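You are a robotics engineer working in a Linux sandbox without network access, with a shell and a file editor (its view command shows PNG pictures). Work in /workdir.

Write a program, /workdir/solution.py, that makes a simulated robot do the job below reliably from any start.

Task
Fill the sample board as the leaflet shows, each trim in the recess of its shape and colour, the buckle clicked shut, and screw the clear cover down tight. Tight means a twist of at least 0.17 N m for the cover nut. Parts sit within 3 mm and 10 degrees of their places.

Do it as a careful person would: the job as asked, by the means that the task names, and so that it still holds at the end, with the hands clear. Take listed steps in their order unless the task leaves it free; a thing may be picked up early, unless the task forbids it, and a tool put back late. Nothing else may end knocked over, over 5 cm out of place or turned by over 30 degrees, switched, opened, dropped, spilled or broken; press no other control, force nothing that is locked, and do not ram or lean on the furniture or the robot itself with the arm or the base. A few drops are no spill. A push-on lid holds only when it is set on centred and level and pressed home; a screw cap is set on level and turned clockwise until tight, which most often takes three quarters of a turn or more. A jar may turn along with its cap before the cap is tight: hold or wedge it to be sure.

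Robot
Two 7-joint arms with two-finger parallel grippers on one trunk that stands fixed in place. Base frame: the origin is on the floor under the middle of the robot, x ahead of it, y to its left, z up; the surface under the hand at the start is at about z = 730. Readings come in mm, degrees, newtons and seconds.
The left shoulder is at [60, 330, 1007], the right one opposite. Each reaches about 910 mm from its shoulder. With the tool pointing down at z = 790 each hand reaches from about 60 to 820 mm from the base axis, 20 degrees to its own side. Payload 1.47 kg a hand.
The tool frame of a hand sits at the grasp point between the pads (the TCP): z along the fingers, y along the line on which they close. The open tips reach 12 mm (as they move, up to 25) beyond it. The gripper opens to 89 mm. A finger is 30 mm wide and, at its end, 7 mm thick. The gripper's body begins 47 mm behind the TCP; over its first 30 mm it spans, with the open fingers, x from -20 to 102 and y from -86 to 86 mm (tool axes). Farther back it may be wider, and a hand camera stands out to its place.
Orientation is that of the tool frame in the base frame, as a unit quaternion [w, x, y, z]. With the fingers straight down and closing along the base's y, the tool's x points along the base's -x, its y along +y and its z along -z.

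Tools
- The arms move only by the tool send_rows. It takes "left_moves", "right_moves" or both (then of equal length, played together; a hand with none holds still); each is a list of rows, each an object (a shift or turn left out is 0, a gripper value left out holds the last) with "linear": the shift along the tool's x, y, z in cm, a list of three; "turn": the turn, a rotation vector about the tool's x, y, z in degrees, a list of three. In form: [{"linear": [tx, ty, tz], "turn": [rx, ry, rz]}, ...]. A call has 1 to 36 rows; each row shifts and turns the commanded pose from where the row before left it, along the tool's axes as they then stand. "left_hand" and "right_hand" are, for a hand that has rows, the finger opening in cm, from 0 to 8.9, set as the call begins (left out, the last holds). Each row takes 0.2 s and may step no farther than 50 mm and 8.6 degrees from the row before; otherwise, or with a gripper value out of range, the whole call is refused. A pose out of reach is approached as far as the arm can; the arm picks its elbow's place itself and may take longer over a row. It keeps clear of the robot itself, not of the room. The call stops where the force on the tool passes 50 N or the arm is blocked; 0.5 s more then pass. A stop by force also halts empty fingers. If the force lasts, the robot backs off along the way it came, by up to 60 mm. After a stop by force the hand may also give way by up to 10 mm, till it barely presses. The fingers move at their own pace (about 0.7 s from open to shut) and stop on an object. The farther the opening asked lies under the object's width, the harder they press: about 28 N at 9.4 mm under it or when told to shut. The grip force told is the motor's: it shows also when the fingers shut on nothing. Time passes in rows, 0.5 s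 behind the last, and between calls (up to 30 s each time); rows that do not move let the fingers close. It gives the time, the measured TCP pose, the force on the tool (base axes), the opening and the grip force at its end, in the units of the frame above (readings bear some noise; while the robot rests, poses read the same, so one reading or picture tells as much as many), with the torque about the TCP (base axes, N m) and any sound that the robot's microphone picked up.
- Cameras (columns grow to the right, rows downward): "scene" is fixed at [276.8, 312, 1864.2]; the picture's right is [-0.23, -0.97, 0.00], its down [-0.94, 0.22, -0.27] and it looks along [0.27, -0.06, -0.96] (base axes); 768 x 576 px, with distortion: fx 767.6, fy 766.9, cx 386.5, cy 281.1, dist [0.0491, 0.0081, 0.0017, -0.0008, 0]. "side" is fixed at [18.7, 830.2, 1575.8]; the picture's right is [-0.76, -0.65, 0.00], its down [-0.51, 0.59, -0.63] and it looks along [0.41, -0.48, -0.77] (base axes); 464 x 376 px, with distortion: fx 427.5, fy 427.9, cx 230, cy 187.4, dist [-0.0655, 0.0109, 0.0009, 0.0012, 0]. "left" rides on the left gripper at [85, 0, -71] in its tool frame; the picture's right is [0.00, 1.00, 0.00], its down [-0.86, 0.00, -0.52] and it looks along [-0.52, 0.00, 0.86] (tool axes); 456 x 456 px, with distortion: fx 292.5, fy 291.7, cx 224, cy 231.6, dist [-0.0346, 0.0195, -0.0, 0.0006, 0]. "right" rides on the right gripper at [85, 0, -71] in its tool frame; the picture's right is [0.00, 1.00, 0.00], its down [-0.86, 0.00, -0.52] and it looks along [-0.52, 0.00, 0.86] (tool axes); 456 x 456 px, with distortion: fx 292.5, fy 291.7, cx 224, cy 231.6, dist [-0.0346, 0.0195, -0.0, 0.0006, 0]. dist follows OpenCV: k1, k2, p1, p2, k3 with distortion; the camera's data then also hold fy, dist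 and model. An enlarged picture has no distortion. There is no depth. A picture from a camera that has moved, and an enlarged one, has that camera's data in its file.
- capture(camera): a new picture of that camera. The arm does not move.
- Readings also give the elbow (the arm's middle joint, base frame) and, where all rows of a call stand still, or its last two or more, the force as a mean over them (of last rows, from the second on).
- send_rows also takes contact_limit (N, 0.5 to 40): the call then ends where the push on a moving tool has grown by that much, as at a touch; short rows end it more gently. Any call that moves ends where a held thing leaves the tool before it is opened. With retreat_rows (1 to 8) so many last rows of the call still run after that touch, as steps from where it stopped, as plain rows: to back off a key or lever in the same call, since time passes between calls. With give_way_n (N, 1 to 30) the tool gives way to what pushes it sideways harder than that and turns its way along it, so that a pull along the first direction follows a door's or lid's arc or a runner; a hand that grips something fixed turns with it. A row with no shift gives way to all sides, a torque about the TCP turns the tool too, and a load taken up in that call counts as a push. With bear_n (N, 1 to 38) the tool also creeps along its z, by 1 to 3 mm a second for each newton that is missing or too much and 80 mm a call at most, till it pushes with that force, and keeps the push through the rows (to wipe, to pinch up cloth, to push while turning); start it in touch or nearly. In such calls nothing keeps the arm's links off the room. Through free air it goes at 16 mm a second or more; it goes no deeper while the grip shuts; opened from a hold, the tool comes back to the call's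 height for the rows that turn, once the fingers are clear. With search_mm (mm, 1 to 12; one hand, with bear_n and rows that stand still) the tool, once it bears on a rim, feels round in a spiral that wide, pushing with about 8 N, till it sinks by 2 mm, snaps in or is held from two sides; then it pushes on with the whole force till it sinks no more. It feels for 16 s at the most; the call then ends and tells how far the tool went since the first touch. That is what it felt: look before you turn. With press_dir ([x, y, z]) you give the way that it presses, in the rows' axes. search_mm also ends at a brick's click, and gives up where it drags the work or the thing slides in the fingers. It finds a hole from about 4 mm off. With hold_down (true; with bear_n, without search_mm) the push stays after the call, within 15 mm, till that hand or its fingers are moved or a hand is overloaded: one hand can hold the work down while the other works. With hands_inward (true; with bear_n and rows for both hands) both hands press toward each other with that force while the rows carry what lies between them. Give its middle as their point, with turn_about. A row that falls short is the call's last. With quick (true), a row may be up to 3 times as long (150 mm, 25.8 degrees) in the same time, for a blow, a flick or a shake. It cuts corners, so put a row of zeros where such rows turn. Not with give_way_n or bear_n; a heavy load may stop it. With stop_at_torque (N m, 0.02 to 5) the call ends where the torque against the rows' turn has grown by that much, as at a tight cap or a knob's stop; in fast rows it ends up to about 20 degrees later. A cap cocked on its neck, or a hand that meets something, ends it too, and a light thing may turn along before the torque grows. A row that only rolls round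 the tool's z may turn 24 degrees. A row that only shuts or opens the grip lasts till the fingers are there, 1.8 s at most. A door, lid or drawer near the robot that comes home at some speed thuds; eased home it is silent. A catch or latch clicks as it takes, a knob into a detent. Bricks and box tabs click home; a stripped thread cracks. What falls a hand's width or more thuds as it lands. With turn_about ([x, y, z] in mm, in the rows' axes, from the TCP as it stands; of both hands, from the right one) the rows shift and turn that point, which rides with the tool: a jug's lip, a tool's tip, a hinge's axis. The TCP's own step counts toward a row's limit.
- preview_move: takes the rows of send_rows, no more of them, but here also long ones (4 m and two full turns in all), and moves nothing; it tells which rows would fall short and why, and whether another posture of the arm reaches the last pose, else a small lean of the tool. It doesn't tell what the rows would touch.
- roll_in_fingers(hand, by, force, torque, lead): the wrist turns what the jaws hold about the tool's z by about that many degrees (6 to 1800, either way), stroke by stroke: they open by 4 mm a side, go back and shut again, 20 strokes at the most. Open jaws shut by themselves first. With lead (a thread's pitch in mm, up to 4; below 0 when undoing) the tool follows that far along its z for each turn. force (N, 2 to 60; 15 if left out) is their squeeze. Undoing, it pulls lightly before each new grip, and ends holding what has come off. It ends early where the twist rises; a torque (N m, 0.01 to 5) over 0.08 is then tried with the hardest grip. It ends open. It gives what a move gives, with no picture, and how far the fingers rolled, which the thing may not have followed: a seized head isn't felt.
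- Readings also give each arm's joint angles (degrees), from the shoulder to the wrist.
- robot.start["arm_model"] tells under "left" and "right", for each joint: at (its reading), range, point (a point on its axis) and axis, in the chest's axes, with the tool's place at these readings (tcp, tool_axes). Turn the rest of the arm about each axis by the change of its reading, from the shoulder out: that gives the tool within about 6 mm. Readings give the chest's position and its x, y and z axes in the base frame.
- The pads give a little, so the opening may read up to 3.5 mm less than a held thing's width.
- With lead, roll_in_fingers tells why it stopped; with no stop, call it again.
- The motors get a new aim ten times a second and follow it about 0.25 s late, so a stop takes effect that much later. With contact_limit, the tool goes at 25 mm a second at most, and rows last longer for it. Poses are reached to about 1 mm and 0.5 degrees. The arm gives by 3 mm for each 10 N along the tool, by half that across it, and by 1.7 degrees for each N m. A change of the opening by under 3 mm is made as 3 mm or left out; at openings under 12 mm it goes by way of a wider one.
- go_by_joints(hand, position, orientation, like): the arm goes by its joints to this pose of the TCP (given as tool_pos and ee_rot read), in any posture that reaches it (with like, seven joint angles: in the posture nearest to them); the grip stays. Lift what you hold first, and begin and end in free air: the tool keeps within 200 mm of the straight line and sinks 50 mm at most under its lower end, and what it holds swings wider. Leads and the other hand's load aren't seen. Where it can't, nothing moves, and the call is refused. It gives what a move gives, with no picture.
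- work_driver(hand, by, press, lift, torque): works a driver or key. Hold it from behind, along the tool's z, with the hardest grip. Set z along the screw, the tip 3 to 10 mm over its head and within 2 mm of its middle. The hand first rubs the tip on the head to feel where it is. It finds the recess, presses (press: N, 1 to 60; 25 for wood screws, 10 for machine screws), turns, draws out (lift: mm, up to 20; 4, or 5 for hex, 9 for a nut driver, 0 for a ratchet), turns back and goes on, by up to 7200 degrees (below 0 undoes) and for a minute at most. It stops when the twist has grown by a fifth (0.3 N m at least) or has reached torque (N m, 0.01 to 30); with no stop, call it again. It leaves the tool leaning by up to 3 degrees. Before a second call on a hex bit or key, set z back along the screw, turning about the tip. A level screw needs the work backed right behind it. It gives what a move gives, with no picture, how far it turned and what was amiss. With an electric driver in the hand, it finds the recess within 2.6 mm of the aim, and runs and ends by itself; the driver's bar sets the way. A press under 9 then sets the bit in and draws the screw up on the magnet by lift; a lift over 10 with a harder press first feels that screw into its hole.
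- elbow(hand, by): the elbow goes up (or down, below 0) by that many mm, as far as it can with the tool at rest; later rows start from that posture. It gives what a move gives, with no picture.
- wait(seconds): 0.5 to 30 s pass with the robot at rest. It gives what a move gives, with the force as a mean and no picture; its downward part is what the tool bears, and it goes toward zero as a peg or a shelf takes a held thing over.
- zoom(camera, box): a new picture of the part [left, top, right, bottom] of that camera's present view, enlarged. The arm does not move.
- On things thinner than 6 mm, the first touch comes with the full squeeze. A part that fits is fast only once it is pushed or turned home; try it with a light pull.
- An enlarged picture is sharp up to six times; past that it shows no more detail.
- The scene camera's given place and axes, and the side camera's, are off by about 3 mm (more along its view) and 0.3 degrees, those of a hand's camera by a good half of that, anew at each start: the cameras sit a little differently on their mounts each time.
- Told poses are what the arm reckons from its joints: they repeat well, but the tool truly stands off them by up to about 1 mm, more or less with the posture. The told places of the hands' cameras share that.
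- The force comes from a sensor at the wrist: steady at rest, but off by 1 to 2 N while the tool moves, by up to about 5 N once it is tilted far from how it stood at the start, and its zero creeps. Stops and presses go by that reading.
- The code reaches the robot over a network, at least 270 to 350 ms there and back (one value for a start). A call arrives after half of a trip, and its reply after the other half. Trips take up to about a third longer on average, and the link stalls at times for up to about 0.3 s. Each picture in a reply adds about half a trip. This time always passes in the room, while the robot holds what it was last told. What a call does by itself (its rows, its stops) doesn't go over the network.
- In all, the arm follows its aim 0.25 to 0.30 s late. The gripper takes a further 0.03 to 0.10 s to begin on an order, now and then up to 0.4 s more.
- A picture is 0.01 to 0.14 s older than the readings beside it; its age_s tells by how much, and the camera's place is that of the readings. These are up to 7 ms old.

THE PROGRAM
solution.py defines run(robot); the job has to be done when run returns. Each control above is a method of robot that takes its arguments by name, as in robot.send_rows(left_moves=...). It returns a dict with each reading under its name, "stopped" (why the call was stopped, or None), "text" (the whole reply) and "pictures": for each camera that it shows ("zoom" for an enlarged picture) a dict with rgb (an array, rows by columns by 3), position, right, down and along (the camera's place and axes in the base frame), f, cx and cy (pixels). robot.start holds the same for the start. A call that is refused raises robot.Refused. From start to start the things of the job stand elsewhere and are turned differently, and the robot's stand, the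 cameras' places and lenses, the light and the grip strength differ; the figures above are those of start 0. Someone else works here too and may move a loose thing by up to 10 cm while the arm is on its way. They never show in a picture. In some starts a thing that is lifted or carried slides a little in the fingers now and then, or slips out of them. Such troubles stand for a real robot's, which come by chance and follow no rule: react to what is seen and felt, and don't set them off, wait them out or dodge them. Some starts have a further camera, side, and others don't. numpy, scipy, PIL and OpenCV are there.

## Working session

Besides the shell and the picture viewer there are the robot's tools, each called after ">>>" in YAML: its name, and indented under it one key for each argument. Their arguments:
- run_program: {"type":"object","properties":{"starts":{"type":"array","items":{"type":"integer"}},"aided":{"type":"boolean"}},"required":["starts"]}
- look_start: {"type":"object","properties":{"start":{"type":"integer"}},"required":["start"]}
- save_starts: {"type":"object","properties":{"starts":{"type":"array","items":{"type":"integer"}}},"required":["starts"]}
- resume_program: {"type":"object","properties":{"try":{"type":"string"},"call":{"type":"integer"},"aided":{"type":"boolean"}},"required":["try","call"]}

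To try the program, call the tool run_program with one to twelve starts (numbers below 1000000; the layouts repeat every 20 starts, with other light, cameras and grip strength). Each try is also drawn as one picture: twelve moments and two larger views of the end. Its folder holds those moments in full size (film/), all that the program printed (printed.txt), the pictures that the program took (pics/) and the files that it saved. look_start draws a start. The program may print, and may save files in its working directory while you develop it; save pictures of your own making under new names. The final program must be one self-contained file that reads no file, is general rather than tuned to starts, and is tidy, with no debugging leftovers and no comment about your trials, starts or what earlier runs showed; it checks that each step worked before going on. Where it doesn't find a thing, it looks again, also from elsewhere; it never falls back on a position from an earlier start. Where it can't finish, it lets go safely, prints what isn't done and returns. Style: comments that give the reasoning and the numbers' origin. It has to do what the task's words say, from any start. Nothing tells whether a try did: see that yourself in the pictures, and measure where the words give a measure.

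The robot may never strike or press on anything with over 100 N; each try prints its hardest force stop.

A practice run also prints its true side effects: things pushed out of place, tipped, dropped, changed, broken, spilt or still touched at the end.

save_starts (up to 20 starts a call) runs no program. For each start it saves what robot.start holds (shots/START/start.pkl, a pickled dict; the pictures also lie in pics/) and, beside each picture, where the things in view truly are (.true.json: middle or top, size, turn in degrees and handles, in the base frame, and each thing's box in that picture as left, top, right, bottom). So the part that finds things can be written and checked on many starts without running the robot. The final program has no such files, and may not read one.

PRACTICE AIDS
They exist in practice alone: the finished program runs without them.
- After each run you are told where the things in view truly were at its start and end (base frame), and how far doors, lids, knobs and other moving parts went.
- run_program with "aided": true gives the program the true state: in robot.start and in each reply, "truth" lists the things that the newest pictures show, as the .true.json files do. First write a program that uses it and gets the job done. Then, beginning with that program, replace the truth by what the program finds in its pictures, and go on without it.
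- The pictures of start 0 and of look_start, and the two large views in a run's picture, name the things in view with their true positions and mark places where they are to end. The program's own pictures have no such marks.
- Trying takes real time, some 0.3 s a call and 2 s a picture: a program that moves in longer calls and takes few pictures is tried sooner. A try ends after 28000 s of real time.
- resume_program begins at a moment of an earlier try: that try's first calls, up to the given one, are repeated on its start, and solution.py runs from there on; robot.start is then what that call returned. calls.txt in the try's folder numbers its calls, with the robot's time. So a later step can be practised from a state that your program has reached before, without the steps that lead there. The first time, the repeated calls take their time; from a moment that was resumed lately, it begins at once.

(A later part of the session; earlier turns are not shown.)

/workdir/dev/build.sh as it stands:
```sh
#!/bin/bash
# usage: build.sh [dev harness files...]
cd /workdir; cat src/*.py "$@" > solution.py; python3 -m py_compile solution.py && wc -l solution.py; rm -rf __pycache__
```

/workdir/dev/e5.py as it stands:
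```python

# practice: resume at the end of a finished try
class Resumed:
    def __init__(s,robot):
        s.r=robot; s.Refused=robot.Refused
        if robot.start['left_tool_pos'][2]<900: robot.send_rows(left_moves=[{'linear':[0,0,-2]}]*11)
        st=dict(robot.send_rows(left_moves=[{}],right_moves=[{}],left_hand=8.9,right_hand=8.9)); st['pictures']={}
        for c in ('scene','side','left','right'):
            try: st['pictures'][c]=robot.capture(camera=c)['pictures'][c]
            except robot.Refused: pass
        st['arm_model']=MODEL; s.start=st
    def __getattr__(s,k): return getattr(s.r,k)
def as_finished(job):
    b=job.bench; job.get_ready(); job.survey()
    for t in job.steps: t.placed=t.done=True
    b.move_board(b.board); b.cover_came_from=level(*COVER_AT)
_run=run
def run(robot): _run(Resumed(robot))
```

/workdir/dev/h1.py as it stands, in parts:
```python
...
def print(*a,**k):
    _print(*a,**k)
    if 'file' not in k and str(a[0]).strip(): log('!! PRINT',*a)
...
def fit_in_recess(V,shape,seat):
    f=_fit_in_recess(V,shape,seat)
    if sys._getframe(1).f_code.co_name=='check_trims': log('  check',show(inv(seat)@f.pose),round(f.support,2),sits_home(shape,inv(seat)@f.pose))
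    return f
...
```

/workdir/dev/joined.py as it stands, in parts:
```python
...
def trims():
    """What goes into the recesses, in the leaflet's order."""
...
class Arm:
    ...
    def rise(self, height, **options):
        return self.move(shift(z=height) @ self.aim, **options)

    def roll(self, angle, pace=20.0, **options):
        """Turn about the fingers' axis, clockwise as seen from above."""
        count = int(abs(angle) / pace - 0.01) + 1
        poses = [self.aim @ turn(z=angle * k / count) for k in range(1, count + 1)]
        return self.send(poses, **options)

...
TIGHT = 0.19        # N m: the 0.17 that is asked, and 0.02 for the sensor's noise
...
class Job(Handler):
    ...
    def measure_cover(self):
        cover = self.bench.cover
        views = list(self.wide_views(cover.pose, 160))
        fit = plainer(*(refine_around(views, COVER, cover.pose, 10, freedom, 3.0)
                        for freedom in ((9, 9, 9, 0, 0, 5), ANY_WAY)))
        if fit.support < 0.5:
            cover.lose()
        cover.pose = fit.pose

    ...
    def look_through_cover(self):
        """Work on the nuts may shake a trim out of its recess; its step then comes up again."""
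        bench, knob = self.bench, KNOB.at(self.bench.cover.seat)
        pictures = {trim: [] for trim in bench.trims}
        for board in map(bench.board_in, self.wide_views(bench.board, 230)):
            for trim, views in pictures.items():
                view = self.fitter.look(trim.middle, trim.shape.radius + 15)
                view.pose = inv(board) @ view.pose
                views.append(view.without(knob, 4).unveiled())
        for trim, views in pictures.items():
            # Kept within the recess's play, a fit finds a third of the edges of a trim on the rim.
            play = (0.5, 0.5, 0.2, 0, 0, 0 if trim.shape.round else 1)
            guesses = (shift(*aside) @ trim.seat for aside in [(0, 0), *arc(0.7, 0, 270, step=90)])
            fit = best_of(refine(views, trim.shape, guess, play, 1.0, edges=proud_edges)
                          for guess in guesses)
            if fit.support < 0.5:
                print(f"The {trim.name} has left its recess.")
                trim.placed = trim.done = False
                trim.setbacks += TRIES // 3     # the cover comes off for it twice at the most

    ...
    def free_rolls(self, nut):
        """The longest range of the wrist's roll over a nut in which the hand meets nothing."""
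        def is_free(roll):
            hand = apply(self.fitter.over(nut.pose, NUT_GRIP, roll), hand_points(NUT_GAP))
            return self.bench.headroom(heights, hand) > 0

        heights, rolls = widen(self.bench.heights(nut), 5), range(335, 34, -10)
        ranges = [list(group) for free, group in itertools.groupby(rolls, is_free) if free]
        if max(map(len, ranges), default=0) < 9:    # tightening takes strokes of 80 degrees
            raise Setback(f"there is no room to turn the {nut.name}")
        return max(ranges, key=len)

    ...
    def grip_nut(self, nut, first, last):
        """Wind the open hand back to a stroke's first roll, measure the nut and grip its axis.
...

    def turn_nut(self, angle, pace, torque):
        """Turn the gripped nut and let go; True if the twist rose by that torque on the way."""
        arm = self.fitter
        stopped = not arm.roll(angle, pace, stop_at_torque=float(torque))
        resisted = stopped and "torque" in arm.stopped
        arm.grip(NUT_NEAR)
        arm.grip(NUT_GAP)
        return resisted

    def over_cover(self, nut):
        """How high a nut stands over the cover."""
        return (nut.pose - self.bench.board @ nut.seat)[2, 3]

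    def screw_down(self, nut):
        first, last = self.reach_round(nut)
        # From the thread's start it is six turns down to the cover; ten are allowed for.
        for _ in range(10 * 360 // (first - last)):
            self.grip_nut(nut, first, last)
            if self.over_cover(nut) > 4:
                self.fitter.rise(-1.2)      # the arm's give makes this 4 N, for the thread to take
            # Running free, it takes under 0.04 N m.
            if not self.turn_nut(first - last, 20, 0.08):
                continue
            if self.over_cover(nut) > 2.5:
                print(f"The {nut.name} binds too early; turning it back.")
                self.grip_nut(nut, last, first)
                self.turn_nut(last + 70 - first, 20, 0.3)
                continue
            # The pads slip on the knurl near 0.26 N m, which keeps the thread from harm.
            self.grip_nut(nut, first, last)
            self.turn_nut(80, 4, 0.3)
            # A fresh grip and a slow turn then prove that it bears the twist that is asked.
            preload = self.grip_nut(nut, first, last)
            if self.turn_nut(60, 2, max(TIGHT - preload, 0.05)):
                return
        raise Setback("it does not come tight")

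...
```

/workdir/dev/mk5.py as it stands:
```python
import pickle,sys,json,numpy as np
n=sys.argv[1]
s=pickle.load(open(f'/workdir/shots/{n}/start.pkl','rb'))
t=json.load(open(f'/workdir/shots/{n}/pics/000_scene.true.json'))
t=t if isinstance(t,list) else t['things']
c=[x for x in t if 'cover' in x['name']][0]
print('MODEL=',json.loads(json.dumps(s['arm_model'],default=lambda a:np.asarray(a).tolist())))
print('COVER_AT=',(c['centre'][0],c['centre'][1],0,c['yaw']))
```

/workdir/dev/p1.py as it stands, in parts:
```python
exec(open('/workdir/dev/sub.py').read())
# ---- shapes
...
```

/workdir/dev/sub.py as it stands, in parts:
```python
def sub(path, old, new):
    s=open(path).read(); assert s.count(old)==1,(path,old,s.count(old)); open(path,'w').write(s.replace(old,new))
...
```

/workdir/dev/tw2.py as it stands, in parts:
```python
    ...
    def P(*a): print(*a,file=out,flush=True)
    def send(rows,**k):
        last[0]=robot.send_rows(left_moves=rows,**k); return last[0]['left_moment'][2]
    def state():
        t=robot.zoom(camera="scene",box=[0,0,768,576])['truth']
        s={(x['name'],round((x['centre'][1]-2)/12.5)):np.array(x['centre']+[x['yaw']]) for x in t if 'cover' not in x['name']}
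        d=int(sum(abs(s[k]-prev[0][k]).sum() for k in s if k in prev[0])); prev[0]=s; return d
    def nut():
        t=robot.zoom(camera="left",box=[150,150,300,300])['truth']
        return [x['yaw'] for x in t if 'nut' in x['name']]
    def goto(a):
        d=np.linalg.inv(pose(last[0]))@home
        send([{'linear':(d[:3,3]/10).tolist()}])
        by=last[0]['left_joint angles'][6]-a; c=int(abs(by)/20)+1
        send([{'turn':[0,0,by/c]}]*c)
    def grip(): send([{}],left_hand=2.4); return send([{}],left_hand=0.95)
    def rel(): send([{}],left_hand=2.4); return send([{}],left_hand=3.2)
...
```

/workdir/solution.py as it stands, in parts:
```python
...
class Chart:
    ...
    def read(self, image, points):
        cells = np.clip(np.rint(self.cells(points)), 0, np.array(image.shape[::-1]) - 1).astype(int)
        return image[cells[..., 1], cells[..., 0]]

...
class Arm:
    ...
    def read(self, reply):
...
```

```bash
cd /workdir && python3 - <<'EOF'
import glob
for d in sorted(glob.glob('runs/073_start*')):
    L=[l.split() for l in open(d+'/calls.txt')]; t=[float(l[1]) for l in L]
    # strokes: the send_rows that follows zoom, send, send, send
    s=[]
    for k in range(len(L)-400,len(L)-1):
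        if L[k-4][-1]=='zoom' and L[k-6][-1]=='zoom' and all(L[j][-1]=='send_rows' for j in range(k-3,k+2)) and t[k-1]-t[k-4]<5: s.append(round(t[k]-t[k-1],1))
    print(d[-3:],s)
EOF
python3 - <<'EOF'
s=open('/workdir/dev/tw2.py').read()
s=s[:s.index("    rel()\n    P('one'")]+'''    rel(); state()
    for n in range(8):
        goto(170+rng.uniform(0,30)); g=grip()
        m=send([{'turn':[0,0,20]}]*10,stop_at_torque=0.08); P('fast',g,m,nut())
        rel()
        goto(170+rng.uniform(0,30)); g=grip(); a=last[0]['left_joint angles'][6]
        send([{'turn':[0,0,3]}]*20,stop_at_torque=float(np.clip(0.19-g,0.05,0.24)))
        P('  slow',g,round(a-last[0]['left_joint angles'][6]),bool(last[0]['stopped']),nut())
        send([{'turn':[0,0,4]}]*10,stop_at_torque=0.3); st=bool(last[0]['stopped'])
        rel(); P('  on',st,nut(),'shake',state())
        goto(100); grip(); send([{'turn':[0,0,-8]}]*12); rel(); P('  loosened',nut(),state())
'''
open('/workdir/dev/tw3.py','w').write(s)
EOF
cp dev/tw3.py solution.py
```

```text
159 [1.1, 1.1, 5.5, 5.2, 5.1, 5.5, 5.1, 1.9, 6.9, 8.6, 1.3, 6.5, 1.8, 1.1, 1.1, 4.7, 5.1, 5.6, 5.5, 5.1, 1.9, 6.5, 1.2]
160 [1.1, 1.2, 1.1, 5.5, 5.5, 5.4, 5.1, 2.0, 7.3, 1.2, 1.1, 1.0, 1.2, 4.6, 4.7, 5.9, 5.9, 2.0, 3.1, 1.2]
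161 [1.1, 1.0, 5.1, 5.1, 5.4, 5.9, 4.6, 1.8, 6.5, 3.8, 1.1, 1.1, 1.0, 4.7, 5.5, 6.2, 5.1, 1.6, 6.9, 8.9, 1.1, 6.9, 8.9, 1.2, 6.9, 8.5, 1.2, 6.9, 2.4]
162 [1.2, 1.2, 1.1, 5.9, 4.8, 6.4, 4.7, 1.9, 7.7, 1.2, 1.1, 1.0, 1.1, 5.1, 6.2, 5.6, 5.5, 2.2, 6.8, 9.3, 1.4, 6.9, 1.2]
163 [1.0, 1.0, 1.1, 1.0, 5.0, 6.2, 5.0, 1.7, 3.9, 1.1, 1.0, 1.1, 1.0, 1.0, 4.6, 5.5, 5.8, 1.7, 5.7, 3.4]
164 [1.1, 1.1, 4.7, 4.7, 3.9, 5.5, 4.0, 1.7, 6.9, 2.7, 1.1, 1.2, 1.1, 6.3, 5.5, 5.1, 5.1, 1.8, 6.9, 3.8]
165 [1.0, 1.0, 1.0, 5.4, 3.9, 5.4, 3.9, 1.7, 6.8, 2.6, 1.1, 1.0, 1.1, 5.5, 5.5, 5.1, 4.7, 1.9, 6.1, 9.3, 1.2, 6.4, 9.2, 1.2, 6.5, 8.9, 1.2, 5.7, 2.5]
166 [1.0, 1.1, 6.3, 5.1, 5.5, 5.9, 5.4, 1.8, 6.8, 3.8, 1.0, 1.1, 5.6, 5.1, 5.8, 4.7, 5.6, 1.8, 7.3, 2.9]
167 [1.1, 1.1, 1.1, 4.5, 5.2, 5.5, 6.3, 1.9, 4.3, 1.2, 1.1, 1.1, 1.2, 4.2, 5.5, 5.5, 5.8, 1.8, 3.1, 3.7]
168 [1.1, 1.0, 1.1, 4.6, 4.7, 5.5, 4.7, 1.8, 4.1, 2.1, 1.0, 1.0, 1.1, 5.8, 5.4, 5.8, 5.8, 1.9, 6.4, 2.5]
169 [1.0, 1.0, 1.0, 6.2, 4.3, 4.2, 5.4, 1.9, 6.4, 2.1, 1.0, 1.0, 1.1, 5.0, 5.9, 6.2, 5.4, 1.7, 6.8, 1.2]
170 [1.0, 1.0, 4.7, 4.6, 5.0, 5.0, 5.0, 1.7, 7.4, 2.9, 1.1, 1.1, 4.7, 5.9, 5.1, 5.4, 5.1, 1.9, 6.4, 4.5]
```

>>> resume_program:
  try: "073_start159"
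  call: 635
  aided: true

```text
start 159: the program ran to its end; ended at 1537 s after 227 calls; force stops 0; side effects: none; picture: runs/083_start159/film.png
truly, at the start (base frame, mm): sample rope lock middle [385.0, -75.0, 736.0], turned -40.0 degrees; sample rope lock middle [366.0, 23.0, 736.0], turned -92.0 degrees; sample rope lock middle [302.0, -47.0, 736.0], turned -95.0 degrees; sample rope lock middle [287.0, -222.0, 736.0], turned 150.0 degrees; sample rope lock middle [305.0, 158.0, 736.0], turned 130.0 degrees; narrow ladder buckle middle [470.0, -97.0, 753.0], turned -84.0 degrees; medium ladder buckle middle [476.0, -157.0, 753.0], turned -84.0 degrees; wide ladder buckle middle [462.0, -23.0, 753.0], turned -84.0 degrees; narrow strap ring middle [525.0, -6.0, 752.0], turned -84.0 degrees; medium strap ring middle [541.0, -150.0, 752.0], turned -84.0 degrees; wide strap ring middle [533.0, -76.0, 752.0], turned -84.0 degrees; barrel toggle middle [248.0, 72.0, 743.0], turned 67.0 degrees; barrel toggle middle [309.0, -36.0, 754.0], turned 21.0 degrees; barrel toggle middle [343.0, -197.0, 743.0], turned -49.0 degrees; buckle socket middle [286.0, -112.0, 737.0], turned 18.0 degrees; board cover middle [424.0, 612.0, 743.0], turned 66.0 degrees
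truly, at the end (base frame, mm): sample rope lock middle [539.0, 349.0, 748.0], turned -91.0 degrees; sample rope lock middle [538.0, 300.0, 748.0], turned -91.0 degrees; sample rope lock middle [537.0, 250.0, 748.0], turned -90.0 degrees; sample rope lock middle [537.0, 200.0, 748.0], turned -90.0 degrees; sample rope lock middle [537.0, 150.0, 748.0], turned -90.0 degrees; narrow ladder buckle middle [476.0, 368.0, 746.0], turned -90.0 degrees; medium ladder buckle middle [477.0, 330.0, 746.0], turned -90.0 degrees; wide ladder buckle middle [476.0, 283.0, 746.0], turned -91.0 degrees; narrow strap ring middle [476.0, 228.0, 745.0], turned -91.0 degrees; medium strap ring middle [475.0, 187.0, 745.0], turned -90.0 degrees; wide strap ring middle [475.0, 138.0, 745.0], turned -91.0 degrees; barrel toggle middle [407.0, 354.0, 755.0], turned -90.0 degrees; barrel toggle middle [406.0, 317.0, 755.0], turned -92.0 degrees; barrel toggle middle [407.0, 278.0, 755.0], turned -91.0 degrees; buckle socket middle [406.0, 208.0, 749.0], turned -1.0 degrees; board cover middle [465.0, 250.0, 783.0], turned 90.0 degrees
```

```bash
cd /workdir && cp dev/solution_073.py solution.py; cat runs/082_start159/log.txt
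```

```text
cat: runs/082_start159/log.txt: No such file or directory
```

```bash
cd /workdir && cat runs/083_start159/log.txt
```

```text
fast -0.01 -0.01 [-131.0]
  slow -0.01 26 True [-153.0]
  on False [-158.0] shake 2
  loosened [-80.0] 5
fast 0.01 -0.12 [-149.0]
  slow 0.07 4 True [-156.0]
  on False [-158.0] shake 1
  loosened [-92.0] 0
fast 0.0 -0.08 [-142.0]
  slow -0.05 38 True [-155.0]
  on False [-158.0] shake 2
  loosened [-92.0] 1
fast 0.02 -0.07 [-145.0]
  slow 0.01 7 True [-153.0]
  on False [-158.0] shake 0
  loosened [-92.0] 0
fast 0.0 -0.12 [-148.0]
  slow 0.01 4 True [-153.0]
  on False [-158.0] shake 0
  loosened [-91.0] 0
fast 0.0 -0.06 [-142.0]
  slow 0.07 6 True [-149.0]
  on False [-158.0] shake 0
  loosened [-91.0] 0
fast -0.01 -0.11 [-149.0]
  slow -0.01 7 True [-154.0]
  on False [-158.0] shake 0
  loosened [-92.0] 0
fast -0.01 -0.1 [-145.0]
  slow 0.09 5 True [-151.0]
  on False [-158.0] shake 1
  loosened [-91.0] 0
```

```bash
cd /workdir && cat dev/sub.py && python3 - <<'EOF'
exec(open('/workdir/dev/sub.py').read())
sub(G,'''    def turn_nut(self, angle, pace, torque):
        """Turn the gripped nut and let go; True if the twist rose by that torque on the way."""
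        arm = self.fitter
        stopped = not arm.roll(angle, pace, stop_at_torque=float(torque))
        resisted = stopped and "torque" in arm.stopped
''','''    def turn_nut(self, angle, pace, torque, beyond=0):
        """Turn the gripped nut until the twist has risen by a torque, then so many degrees beyond.

        Lets go, and tells whether the twist did rise.
        """
        arm = self.fitter
        stopped = not arm.roll(angle, pace, stop_at_torque=float(torque))
        resisted = stopped and "torque" in arm.stopped
        if resisted and beyond:
            arm.roll(beyond, 4, stop_at_torque=0.3)
''')
sub(G,'''        for _ in range(10 * 360 // (first - last)):
            self.grip_nut(nut, first, last)
            if self.over_cover(nut) > 4:''','''        for stroke in range(10 * 360 // (first - last)):
            self.grip_nut(nut, first, last)
            if self.over_cover(nut) > 4:''')
sub(G,'''            # The pads slip on the knurl near 0.26 N m, which keeps the thread from harm.
            self.grip_nut(nut, first, last)
            self.turn_nut(80, 4, 0.3)
            # A fresh grip and a slow turn then prove that it bears the twist that is asked.
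            preload = self.grip_nut(nut, first, last)
            if self.turn_nut(60, 2, max(TIGHT - preload, 0.05)):
                return
''','''            # A fresh grip, each time on another part of the knurl, and a slow turn tell whether it
            # bears the twist that is asked.  Within 40 degrees more the pads ride over one of the
            # knurl's twelve corners, near 0.25 N m; to slip on farther would only shake the trims.
            preload = self.grip_nut(nut, first - 10 * (stroke % 3), last)
            if self.turn_nut(60, 3, np.clip(TIGHT - preload, 0.05, 0.22), beyond=40):
                return
''')
sub(G,'''< 9:    # tightening takes strokes of 80 degrees''','''< 13:   # tightening takes up to 120 degrees''')
sub(G,'''            # Kept within the recess's play, a fit finds a third of the edges of a trim on the rim.
''','''            # Kept within the recess's play, a fit finds nine tenths of the edges that a free one
            # finds; if the trim lies on the rim, two thirds at the most.
''')
sub(G,'''            if fit.support < 0.5:
                print(f"The {trim.name} has left''','''            if fit.support < max(0.5, 0.78 * fit_in_recess(views, trim.shape, trim.seat).support):
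                print(f"The {trim.name} has left''')
EOF
cat dev/e7.py; sed -n 1,200p dev/h1.py | tail -50
```

```text
def sub(path, old, new):
    s=open(path).read(); assert s.count(old)==1,(path,old,s.count(old)); open(path,'w').write(s.replace(old,new))
A,B,C,D,E,F,G=['/workdir/src/'+n+'.py' for n in 'a_geometry b_vision c_finding d_arm e_bench f_handler g_job'.split()]
H='/workdir/dev/h1.py'
TRIES=6
def prepare(job):
    as_finished(job); job.measure_board(); job.look_through_cover()
    work=job.work
    def more():
        work()
        if all(t.done for t in job.steps):
            b=job.bench; t=Thing('x',NUT,'yellow',None); t.pose=b.board@shift(158,40,0); job.widen_gap(t); job.survey(); job.measure_board(); job.look_through_cover()
    job.work=more
    return f
def sups(): s,H.sup=H.sup,[]; return f'sup {s[-4:]} view {H.n}'
_print=print
def print(*a,**k):
    _print(*a,**k)
    if 'file' not in k and str(a[0]).strip(): log('!! PRINT',*a)
hook(Arm,'look',keepview); hook(Camera,'overview',lambda v,b,s,n: keepview(v,b,s) if n==3 else None)
hook(Arm,'calibrate',lambda r,b,s: log('cal',s.side,round(r,2),s.camera.error[:3,3]))
hook(Arm,'raise_elbow',lambda r,b,s: log('elbow',b.round(),'->',s.joints.round()) if b is not s.joints and abs(s.joints[2])>30 else None,lambda s:s.joints)
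hook(Arm,'true_up',lambda r,b,s,*a: log('true up',rotation_of(inv(b)@s.camera.error)),lambda s,*a:s.camera.error)
hook(Handler,'__init__',lambda r,b,s,robot: setattr(H,'job',s))
hook(Bench,'recheck',lambda r,b,s,v: log('recheck lost',[t.name for t in b if t.pose is None],'board',s.board is not None),lambda s,v:s.known())
hook(Bench,'survey',lambda r,b,s,v: log('survey',show(s.board),'missing',[p.name for p in s.parts+[s.cover] if p.pose is None],sups()))
hook(Handler,'pass_over'); hook(Handler,'widen_gap',lambda r,b,s,t: log('!! widen',(inv(s.bench.board)@s.fitter.pose)[:3,3],s.fitter.force))
hook(Arm,'set_out',lambda r,b,s,g: log('set out',s.side,s.linkage.polar(s.pose).round(),s.joints.round()))
hook(Handler,'measure_board',lambda r,b,s: log('board',show(s.bench.board),sups()))
hook(Bench,'track_board',lambda r,b,s,*a: log('  track',apply(s.board@inv(b),H.job.fitter.pose[:3,3])-H.job.fitter.pose[:3,3],round(yaw_of(s.board)-yaw_of(b),2),sups()),lambda s,*a:s.board)
hook(Handler,'locate',lambda r,b,s,arm,t,V: log(' locate',t.name,show(t.pose),'moved',t.middle-b,vs_truth(t,t.pose),sups()),lambda s,arm,t,V:t.middle)
hook(Handler,'seize',lambda r,b,s,arm,t,g: log(' take',t.name,arm.side,g.kind,'polar',arm.linkage.polar(g.tool).round(),'gap',round(g.gap),round(g.width,1),arm.gap,H.last[arm.side+'_grip_force'],'N held',arm.hold.pose[:3,3],'F',arm.force,sups()))
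hook(Handler,'take'); hook(Handler,'put_aside',lambda r,b,s,arm,g: log(' aside',show(g)))
hook(Job,'slide_off_rim',lambda r,b,s,t: log('!! slide',r))
hook(Bench,'guess_place',lambda r,b,s,v,t: log('!! guess',t.name,show(r)))
hook(Planner,'mere_look',lambda r,b,s,t: log('!! mere look',t.name,show(t.pose)))
hook(Arm,'see_hold',lambda r,b,arm: log('  hold',(arm.hold.pose-b)[:3,3],rotation_of(arm.hold.pose@inv(b)),vs_truth(arm.hold.thing,arm.carried()),sups()),lambda arm:arm.hold.pose)
hook(Arm,'lower',lambda r,b,arm,pose,*a,**k: log('  lower',(inv(pose)@arm.carried())[:3,3],round(wrap(yaw_of(arm.carried())-yaw_of(pose)),1),'F',arm.force))
hook(Handler,'empty_hands',lambda r,b,s: log('emptied',b) if b else None,lambda s:[(a.hold.thing.name,a.gap) for a in s.arms if a.hold])
hook(Job,'is_seated',lambda r,b,s,t,*a: log('SEATED' if r else '!! NOT seated',t.name,show(inv(s.bench.board@t.seat)@t.pose),vs_truth(t,t.pose),sups()))
hook(Job,'plug_offset',lambda r,b,s: log('plug offset',round(r,2),'gap before',b,show(inv(s.bench.socket.pose)@s.bench.plug.pose),sups()),lambda s:(H.squeezed if hasattr(H,'squeezed') else None))
hook(Arm,'grip',None,lambda s,g: setattr(H,'squeezed',(s.gap,H.last.get(s.side+'_grip_force'),s.force)))
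hook(Job,'start_plug',lambda r,b,s,p: log('pushed',(inv(s.bench.socket.pose)@s.fitter.pose)[:3,3]-(38.3,0,0),s.fitter.force,s.fitter.stopped))
hook(Job,'measure_cover',lambda r,b,s: log('cover',show(s.bench.cover.pose),'rel',show(inv(s.bench.board)@s.bench.cover.pose),sups()))
hook(Job,'grip_nut',lambda r,b,s,n,roll,last: log('  nut',n.pose[:3,3]-(s.bench.board@n.seat)[:3,3],roll,'preload',round(r,2),s.fitter.gap,sups()))
hook(Job,'turn_nut',lambda r,b,s,*a: log('  turn',a,r,round(b-s.fitter.linkage.polar(s.fitter.pose)[3]),H.squeezed),lambda s,*a:s.fitter.linkage.polar(s.fitter.pose)[3])
hook(Job,'set_on_stud',lambda r,b,s,n: log('on stud',n.pose[:3,3]-(s.bench.board@n.seat)[:3,3],sups()))
for _n in ('seat_trim','shut_buckle','lay_cover','screw_down','check_trims'): hook(Job,_n,lambda r,b,s,*a,_n=_n: log('DONE',_n,*[t.name for t in a]) if _n!='seat_trim' else None)
_fit_in_recess=fit_in_recess
def fit_in_recess(V,shape,seat):
    f=_fit_in_recess(V,shape,seat)
    if sys._getframe(1).f_code.co_name=='check_trims': log('  check',show(inv(seat)@f.pose),round(f.support,2),sits_home(shape,inv(seat)@f.pose))
    return f
hook(Job,'look_through_cover',lambda r,b,s: log('through cover',H.sup[-15:],H.n))
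def prepare(job): pass
def run(robot):
    try:
        job=Job(Spy(robot)); prepare(job)
        try: job.work()
        finally: job.finish()
    except Exception: log('!!',traceback.format_exc())
    log('real',round(time.time()-H.t0),{k:round(v) for k,v in H.spent.items()},'cpu',round(time.process_time()))
    _print(' '*3000)
```

```bash
cd /workdir && sed -i 's/^hook(Job,.turn_nut.,lambda r,b,s,\*a:/hook(Job,"turn_nut",lambda r,b,s,*a,**k:/; s/H.squeezed),lambda s,\*a:s.fitter/H.squeezed),lambda s,*a,**k:s.fitter/' dev/h1.py && grep -n "turn_nut" dev/h1.py && grep -n -A14 "^def hook" dev/h1.py && python3 dev/mk5.py 159 > dev/model.py && dev/build.sh dev/h1.py dev/model.py dev/e5.py dev/e7.py
```

```text
84:hook(Job,"turn_nut",lambda r,b,s,*a,**k: log('  turn',a,r,round(b-s.fitter.linkage.polar(s.fitter.pose)[3]),H.squeezed),lambda s,*a,**k:s.fitter.linkage.polar(s.fitter.pose)[3])
31:def hook(cls,name,after=None,before=None):
32-    f=getattr(cls,name)
33-    def g(*a,**k):
34-        b=before(*a,**k) if before else None
35-        try: r=f(*a,**k)
36-        except Setback as e:
37-            if not hasattr(e,"logged"):
38-                e.logged=1; log('!! SETBACK in',name,e,sups())
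39-                if name=='pass_over': log('!! goal',show(a[2]),'at',show(a[1].pose),a[1].joints)
40-            raise
41-        if after: after(r,b,*a,**k)
42-        return r
43-    setattr(cls,name,g)
44-def keepview(v,b,s,*a,**k):
45-    H.n+=1; v.n=H.n; os.makedirs('views',exist_ok=True)
2652 solution.py
```

>>> resume_program:
  try: "073_start159"
  call: 851

```text
start 159: the program ran to its end; ended at 2823 s after 779 calls; force stops 0; side effects: none; picture: runs/084_start159/film.png
truly, at the start (base frame, mm): sample rope lock middle [385.0, -75.0, 736.0], turned -40.0 degrees; sample rope lock middle [366.0, 23.0, 736.0], turned -92.0 degrees; sample rope lock middle [302.0, -47.0, 736.0], turned -95.0 degrees; sample rope lock middle [287.0, -222.0, 736.0], turned 150.0 degrees; sample rope lock middle [305.0, 158.0, 736.0], turned 130.0 degrees; narrow ladder buckle middle [470.0, -97.0, 753.0], turned -84.0 degrees; medium ladder buckle middle [476.0, -157.0, 753.0], turned -84.0 degrees; wide ladder buckle middle [462.0, -23.0, 753.0], turned -84.0 degrees; narrow strap ring middle [525.0, -6.0, 752.0], turned -84.0 degrees; medium strap ring middle [541.0, -150.0, 752.0], turned -84.0 degrees; wide strap ring middle [533.0, -76.0, 752.0], turned -84.0 degrees; barrel toggle middle [248.0, 72.0, 743.0], turned 67.0 degrees; barrel toggle middle [309.0, -36.0, 754.0], turned 21.0 degrees; barrel toggle middle [343.0, -197.0, 743.0], turned -49.0 degrees; buckle socket middle [286.0, -112.0, 737.0], turned 18.0 degrees; board cover middle [424.0, 612.0, 743.0], turned 66.0 degrees
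truly, at the end (base frame, mm): sample rope lock middle [537.0, 369.0, 748.0], turned -91.0 degrees; sample rope lock middle [537.0, 320.0, 748.0], turned -91.0 degrees; sample rope lock middle [536.0, 270.0, 748.0], turned -90.0 degrees; sample rope lock middle [536.0, 220.0, 748.0], turned -90.0 degrees; sample rope lock middle [536.0, 170.0, 748.0], turned -90.0 degrees; narrow ladder buckle middle [475.0, 388.0, 746.0], turned -90.0 degrees; medium ladder buckle middle [476.0, 350.0, 746.0], turned -90.0 degrees; wide ladder buckle middle [475.0, 304.0, 746.0], turned -90.0 degrees; narrow strap ring middle [474.0, 248.0, 745.0], turned -91.0 degrees; medium strap ring middle [474.0, 208.0, 745.0], turned -90.0 degrees; wide strap ring middle [474.0, 159.0, 745.0], turned -91.0 degrees; barrel toggle middle [405.0, 374.0, 755.0], turned -90.0 degrees; barrel toggle middle [405.0, 337.0, 755.0], turned -92.0 degrees; barrel toggle middle [405.0, 298.0, 755.0], turned -91.0 degrees; buckle socket middle [405.0, 228.0, 749.0], turned 0.0 degrees; board cover middle [463.0, 270.0, 783.0], turned 90.0 degrees
```

```bash
cd /workdir && cp dev/solution_073.py solution.py; d=$(ls -d runs/*_start159 | tail -1); echo $d; grep -v "  nut \|  check\|  turn (.*, 20, 0.5)\|, 20, 0.08) False" $d/log.txt | cut -c1-210
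```

```text
runs/084_start159
   2     0 cal left 0.87 [-1.61  1.27 -4.01]
   5  1568 cal right 0.96 [ 1.39  2.54 -6.93]
  15  1571 recheck lost [] board False
  15  1571 survey [468.8  245.11   0.  ] yaw -90.4 tilt 0.0 missing ['blue rope lock', 'green rope lock', 'yellow rope lock', 'red rope lock', 'white rope lock', '38 mm strap ring', '25 mm strap ring', '38 mm l
  18  1591 set out left [-12. 418. 320. 180.  -0.   0.] [ 11. -12.   1. 116.   0.  76.  -0.]
  28  1604 board [464.34 248.7    1.9 ] yaw -90.0 tilt 0.0 sup [0.77, 0.92, 0.93] view 7
  28  1604 true up [-0.36  0.    0.  ]
  39  1614 recheck lost [] board True
  39  1614 survey [465.16 248.53   0.  ] yaw -90.1 tilt 0.0 missing ['blue rope lock', 'green rope lock', 'yellow rope lock', 'red rope lock', 'white rope lock', '38 mm strap ring', '25 mm strap ring', '20 mm s
  41  1632 set out left [-11. 413. 320. 180.   0.   0.] [ 11. -13.   0. 116.  -0.  76.  -0.]
  51  1645 board [464.46 248.79   1.88] yaw -90.1 tilt 0.0 sup [0.92, 0.93] view 10
  91  1666 !! PRINT The 25 mm strap ring has left its recess.
  91  1666 through cover [0.9, 0.9, 0.9, 0.7, 0.73, 0.73, 0.89, 0.93, 0.93, 0.9, 0.93, 0.93, 0.95, 0.95, 0.95] 42
 102  1688 recheck lost ['25 mm strap ring'] board True
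 102  1688 survey [465.16 248.54   0.  ] yaw -90.1 tilt 0.0 missing ['25 mm strap ring'] sup [0.95, 0.75, 0.89, 0.34] view 43
 102  1688 !! guess 25 mm strap ring [477.08 186.52  12.  ] yaw -90.1 tilt 0.0
 104  1700 set out left [-24. 539. 320. 180.   0.  -0.] [22. 12.  2. 89. -1. 79.  0.]
 155  1786 weigh 6.0
 167  1807 weigh 5.2
 179  1827 weigh 5.2
 191  1847 weigh 6.2
 203  1868 weigh 0.3
 212  1891  take far cover nut left square polar [-24. 546.  80.  54.   0.  -0.] gap 34 21.5 22.0 28.0 N held [ 0.17 -0.   28.26] F [ 0.1 -0.5  0.2] sup [0.78] view 62
 216  1901   lower [-0.57 -0.49  1.54] 0.2 F [-0.1 -0.8  0. ]
 218  1903  aside [645.  95.   0.] yaw 83.1 tilt 0.0
 270  1989 weigh 3.7
 282  2009 weigh 6.5
 294  2029 weigh 6.0
 306  2050 weigh 6.6
 318  2070 weigh 0.1
 327  2092  take near cover nut left square polar [ 10. 314.  80.  65.   0.  -0.] gap 33 21.4 21.1 28.1 N held [-0.02  0.   28.7 ] F [-0.1 -0.6  0. ] sup [0.8] view 81
 331  2102   lower [-0.08 -0.52  1.6 ] -0.3 F [ 0.6 -0.3  0. ]
 333  2104  aside [320. 445.   0.] yaw 83.8 tilt 0.0
 344  2118 cover [465.39 249.32  42.67] yaw -89.9 tilt 0.0 rel [-0.78  0.23 42.67] yaw 0.2 tilt 0.0 sup [0.84, 0.85] view 83
 348  2132  take cover left square polar [-11. 413.  74. 101.   0.  -0.] gap 40 24.0 24.0 27.6 N held [ 0.93 -0.   31.48] F [-0.1 -0.7  0.1] sup [0.69] view 84
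 352  2142   lower [ 0.19 -0.14  1.43] -0.1 F [-0.1 -0.5 -2.4]
 358  2154   track [-0.63  0.56  1.27] -0.16 sup [0.49] view 86
 358  2154 !! NOT seated 25 mm strap ring [-0.75  1.    1.49] yaw 5.2 tilt 5.9  sup [0.84, 0.84] view 86
 362  2163  locate 25 mm strap ring [477.31 187.77  14.62] yaw -85.5 tilt 6.2 moved [-0.14 -0.08 -0.14]  sup [0.15, 0.19, 0.77, 0.88] view 88
 366  2170  take 25 mm strap ring left square polar [-19. 441.  41. 113.   0.   0.] gap 40 27.5 27.3 27.6 N held [ 0.27 -0.   25.66] F [-0.2 -0.6  0.6] sup [0.91] view 89
 369  2173   track [ 0.16 -0.86  0.36] 0.24 sup [0.56] view 90
 370  2173   hold [ 0.59 -0.35 -0.55] [ 4.51  0.17 -0.31]  sup [0.64, 0.67, 0.91] view 91
 372  2178   lower [0.07 0.71 3.61] 0.2 F [ 0.  -0.3  0.5]
 375  2182   lower [-0.33  0.08  3.63] -0.3 F [ 0.2 -0.8  0.7]
 378  2187   lower [0.07 0.41 3.61] 0.2 F [ 0.3 -0.4  0.6]
 381  2191   lower [ 0.38 -0.79  3.51] 0.2 F [ 0.4 -0.7  0.6]
 384  2195   lower [-0.44  0.8   3.51] -0.3 F [ 0.  -0.5  0.9]
 387  2199   lower [-0.33  0.18  3.63] 0.2 F [-0.1 -0.4  0.9]
 390  2204   lower [0.24 0.23 3.61] -0.3 F [ 0.3 -0.5  0.4]
 393  2208   lower [-0.13  0.3   3.73] 0.3 F [ 0.2 -0.4  0.8]
 398  2216   track [ 0.29  0.53 -0.48] -0.04 sup [0.45] view 93
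 398  2216 SEATED 25 mm strap ring [-0.06 -0.64 -0.88] yaw -0.2 tilt 0.5  sup [0.84, 0.84] view 93
 408  2230 board [465.2  248.93   1.76] yaw -90.0 tilt 0.0 sup [0.94, 0.95] view 95
 408  2230 DONE check_trims
 418  2247 cover [425.32 612.84   2.05] yaw 65.5 tilt 0.3 rel [-363.89  -40.04    0.28] yaw 155.5 tilt 0.3 sup [0.82, 0.82, 0.63, 0.66] view 97
 422  2257  take cover left square polar [ 38. 462.  34.  28.   0.   0.] gap 40 24.0 24.0 28.0 N held [ 1.49  0.   31.83] F [-0.3 -0.5  0.4] sup [0.67] view 98
 428  2264   hold [-0.01  0.08  0.17] [-0.04 -0.33  0.12]  sup [] view 99
 430  2272   lower [-0.48  0.09 -0.02] 0.1 F [ 0.  -0.8 -2. ]
 442  2284 cover [465.81 248.9   42.64] yaw 90.1 tilt 0.2 rel [ 0.03  0.61 40.88] yaw -179.9 tilt 0.2 sup [0.74, 0.78] view 101
 442  2284 DONE lay_cover cover
 447  2297  locate far cover nut [645.16  94.91   0.8 ] yaw 2.6 tilt 2.5 moved [-0.13  0.29  0.79]  sup [0.12, 0.19, 0.7, 0.78] view 103
 451  2306  take far cover nut left square polar [-22. 631.  29. 144.   0.   0.] gap 34 21.5 21.1 27.9 N held [-0.36 -0.   27.99] F [ 0.5 -0.5  0. ] sup [0.91] view 104
 455  2312   hold [ 0.26 -0.01 -0.  ] [-0.33  0.14 -0.  ]  sup [0.79, 0.87] view 106
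 457  2319   lower [ 0.16 -0.28 -0.29] -0.2 F [ 0.8 -0.1  0.5]
 459  2322 on stud [-1.35 -0.9   5.08] sup [] view 106
 542  2474   turn (300, 20, 0.08) True 67 (23.5, 0.0, array([ 0.5, -0.5,  0. ]))
 553  2492   turn (60, 3, np.float64(0.18)) True 58 (23.5, 0.1, array([ 0.5, -0.7, -0.2]))
 553  2492 DONE screw_down far cover nut
 558  2503  locate near cover nut [320.13 445.61   1.29] yaw -0.3 tilt 2.3 moved [-0.24  0.52  1.28]  sup [0.13, 0.2, 0.71, 0.79] view 126
 562  2516  take near cover nut left square polar [ 24. 285.  30. 276.  -0.  -0.] gap 34 21.5 22.0 28.0 N held [ 0.6  -0.   28.15] F [ 0.3 -0.2 -0.2] sup [0.61] view 127
 566  2522   hold [ 0.15 -0.06 -0.27] [ 0.03 -3.67  0.01]  sup [0.79, 0.6, 0.74, 0.91] view 129
 568  2528   lower [-0.08 -0.21  0.81] 0.0 F [-0.3 -1.   0. ]
 570  2531 on stud [0.24 0.46 6.18] sup [] view 129
 653  2681   turn (300, 20, 0.08) True 60 (23.5, 0.1, array([ 0.6, -0.9, -0.1]))
 664  2698   turn (60, 3, np.float64(0.15)) True 49 (24.0, 0.0, array([ 0.8, -1. ,  0.3]))
 664  2698 DONE screw_down near cover nut
 705  2719 through cover [0.9, 0.9, 0.9, 0.74, 0.75, 0.75, 0.89, 0.92, 0.92, 0.91, 0.92, 0.92, 0.94, 0.94, 0.94] 179
 709  2745 !! widen [134.23   0.55  60.64] [ 0.7 -1.8 -0.6]
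 720  2754 recheck lost [] board False
 720  2754 survey [463.97 269.92   0.  ] yaw -90.2 tilt 0.0 missing [] sup [0.94, 0.94, 0.75, 0.89] view 180
 722  2765 set out left [ -9. 407. 320. 180.   0.   0.] [  8. -14.   1. 118.   0.  76.   0.]
 732  2780 board [463.43 269.45   1.75] yaw -90.2 tilt 0.0 sup [0.92, 0.93] view 182
 772  2801 through cover [0.87, 0.88, 0.88, 0.73, 0.76, 0.76, 0.9, 0.95, 0.95, 0.91, 0.92, 0.92, 0.91, 0.91, 0.91] 214
 774  2823 !! PRINT The board is filled and its cover is tight.
 774  2823 real 2034 {'zoom': 163, 'go_by_joints': 18, 'send_rows': 1481, 'elbow': 1} cpu 60
```

```bash
cd /workdir && dev/build.sh && cp solution.py dev/solution_085.py && rm -rf dev/src_085 && cp -r src dev/src_085 && awk 'length>100' solution.py | wc -l && tail -8 solution.py && sed -n '/def turn_nut/,/def fasten/p' solution.py
```

```text
2522 solution.py
0


def run(robot):
    job = Job(robot)
    try:
        job.work()
    finally:
        job.finish()
    def turn_nut(self, angle, pace, torque, beyond=0):
        """Turn the gripped nut until the twist has risen by a torque, then so many degrees beyond.

        Lets go, and tells whether the twist did rise.
        """
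        arm = self.fitter
        stopped = not arm.roll(angle, pace, stop_at_torque=float(torque))
        resisted = stopped and "torque" in arm.stopped
        if resisted and beyond:
            arm.roll(beyond, 4, stop_at_torque=0.3)
        arm.grip(NUT_NEAR)
        arm.grip(NUT_GAP)
        return resisted

    def over_cover(self, nut):
        """How high a nut stands over the cover."""
        return (nut.pose - self.bench.board @ nut.seat)[2, 3]

    def screw_down(self, nut):
        first, last = self.reach_round(nut)
        # From the thread's start it is six turns down to the cover; ten are allowed for.
        for stroke in range(10 * 360 // (first - last)):
            self.grip_nut(nut, first, last)
            if self.over_cover(nut) > 4:
                self.fitter.rise(-1.2)      # the arm's give makes this 4 N, for the thread to take
            # Running free, it takes under 0.04 N m.
            if not self.turn_nut(first - last, 20, 0.08):
                continue
            if self.over_cover(nut) > 2.5:
                print(f"The {nut.name} binds too early; turning it back.")
                self.grip_nut(nut, last, first)
                self.turn_nut(last + 70 - first, 20, 0.3)
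                continue
            # A fresh grip, each time on another part of the knurl, and a slow turn tell whether it
            # bears the twist that is asked.  Within 40 degrees more the pads ride over one of the
            # knurl's twelve corners, near 0.25 N m; to slip on farther would only shake the trims.
            preload = self.grip_nut(nut, first - 10 * (stroke % 3), last)
            if self.turn_nut(60, 3, np.clip(TIGHT - preload, 0.05, 0.22), beyond=40):
                return
        raise Setback("it does not come tight")

    def fasten(self, nut):
```

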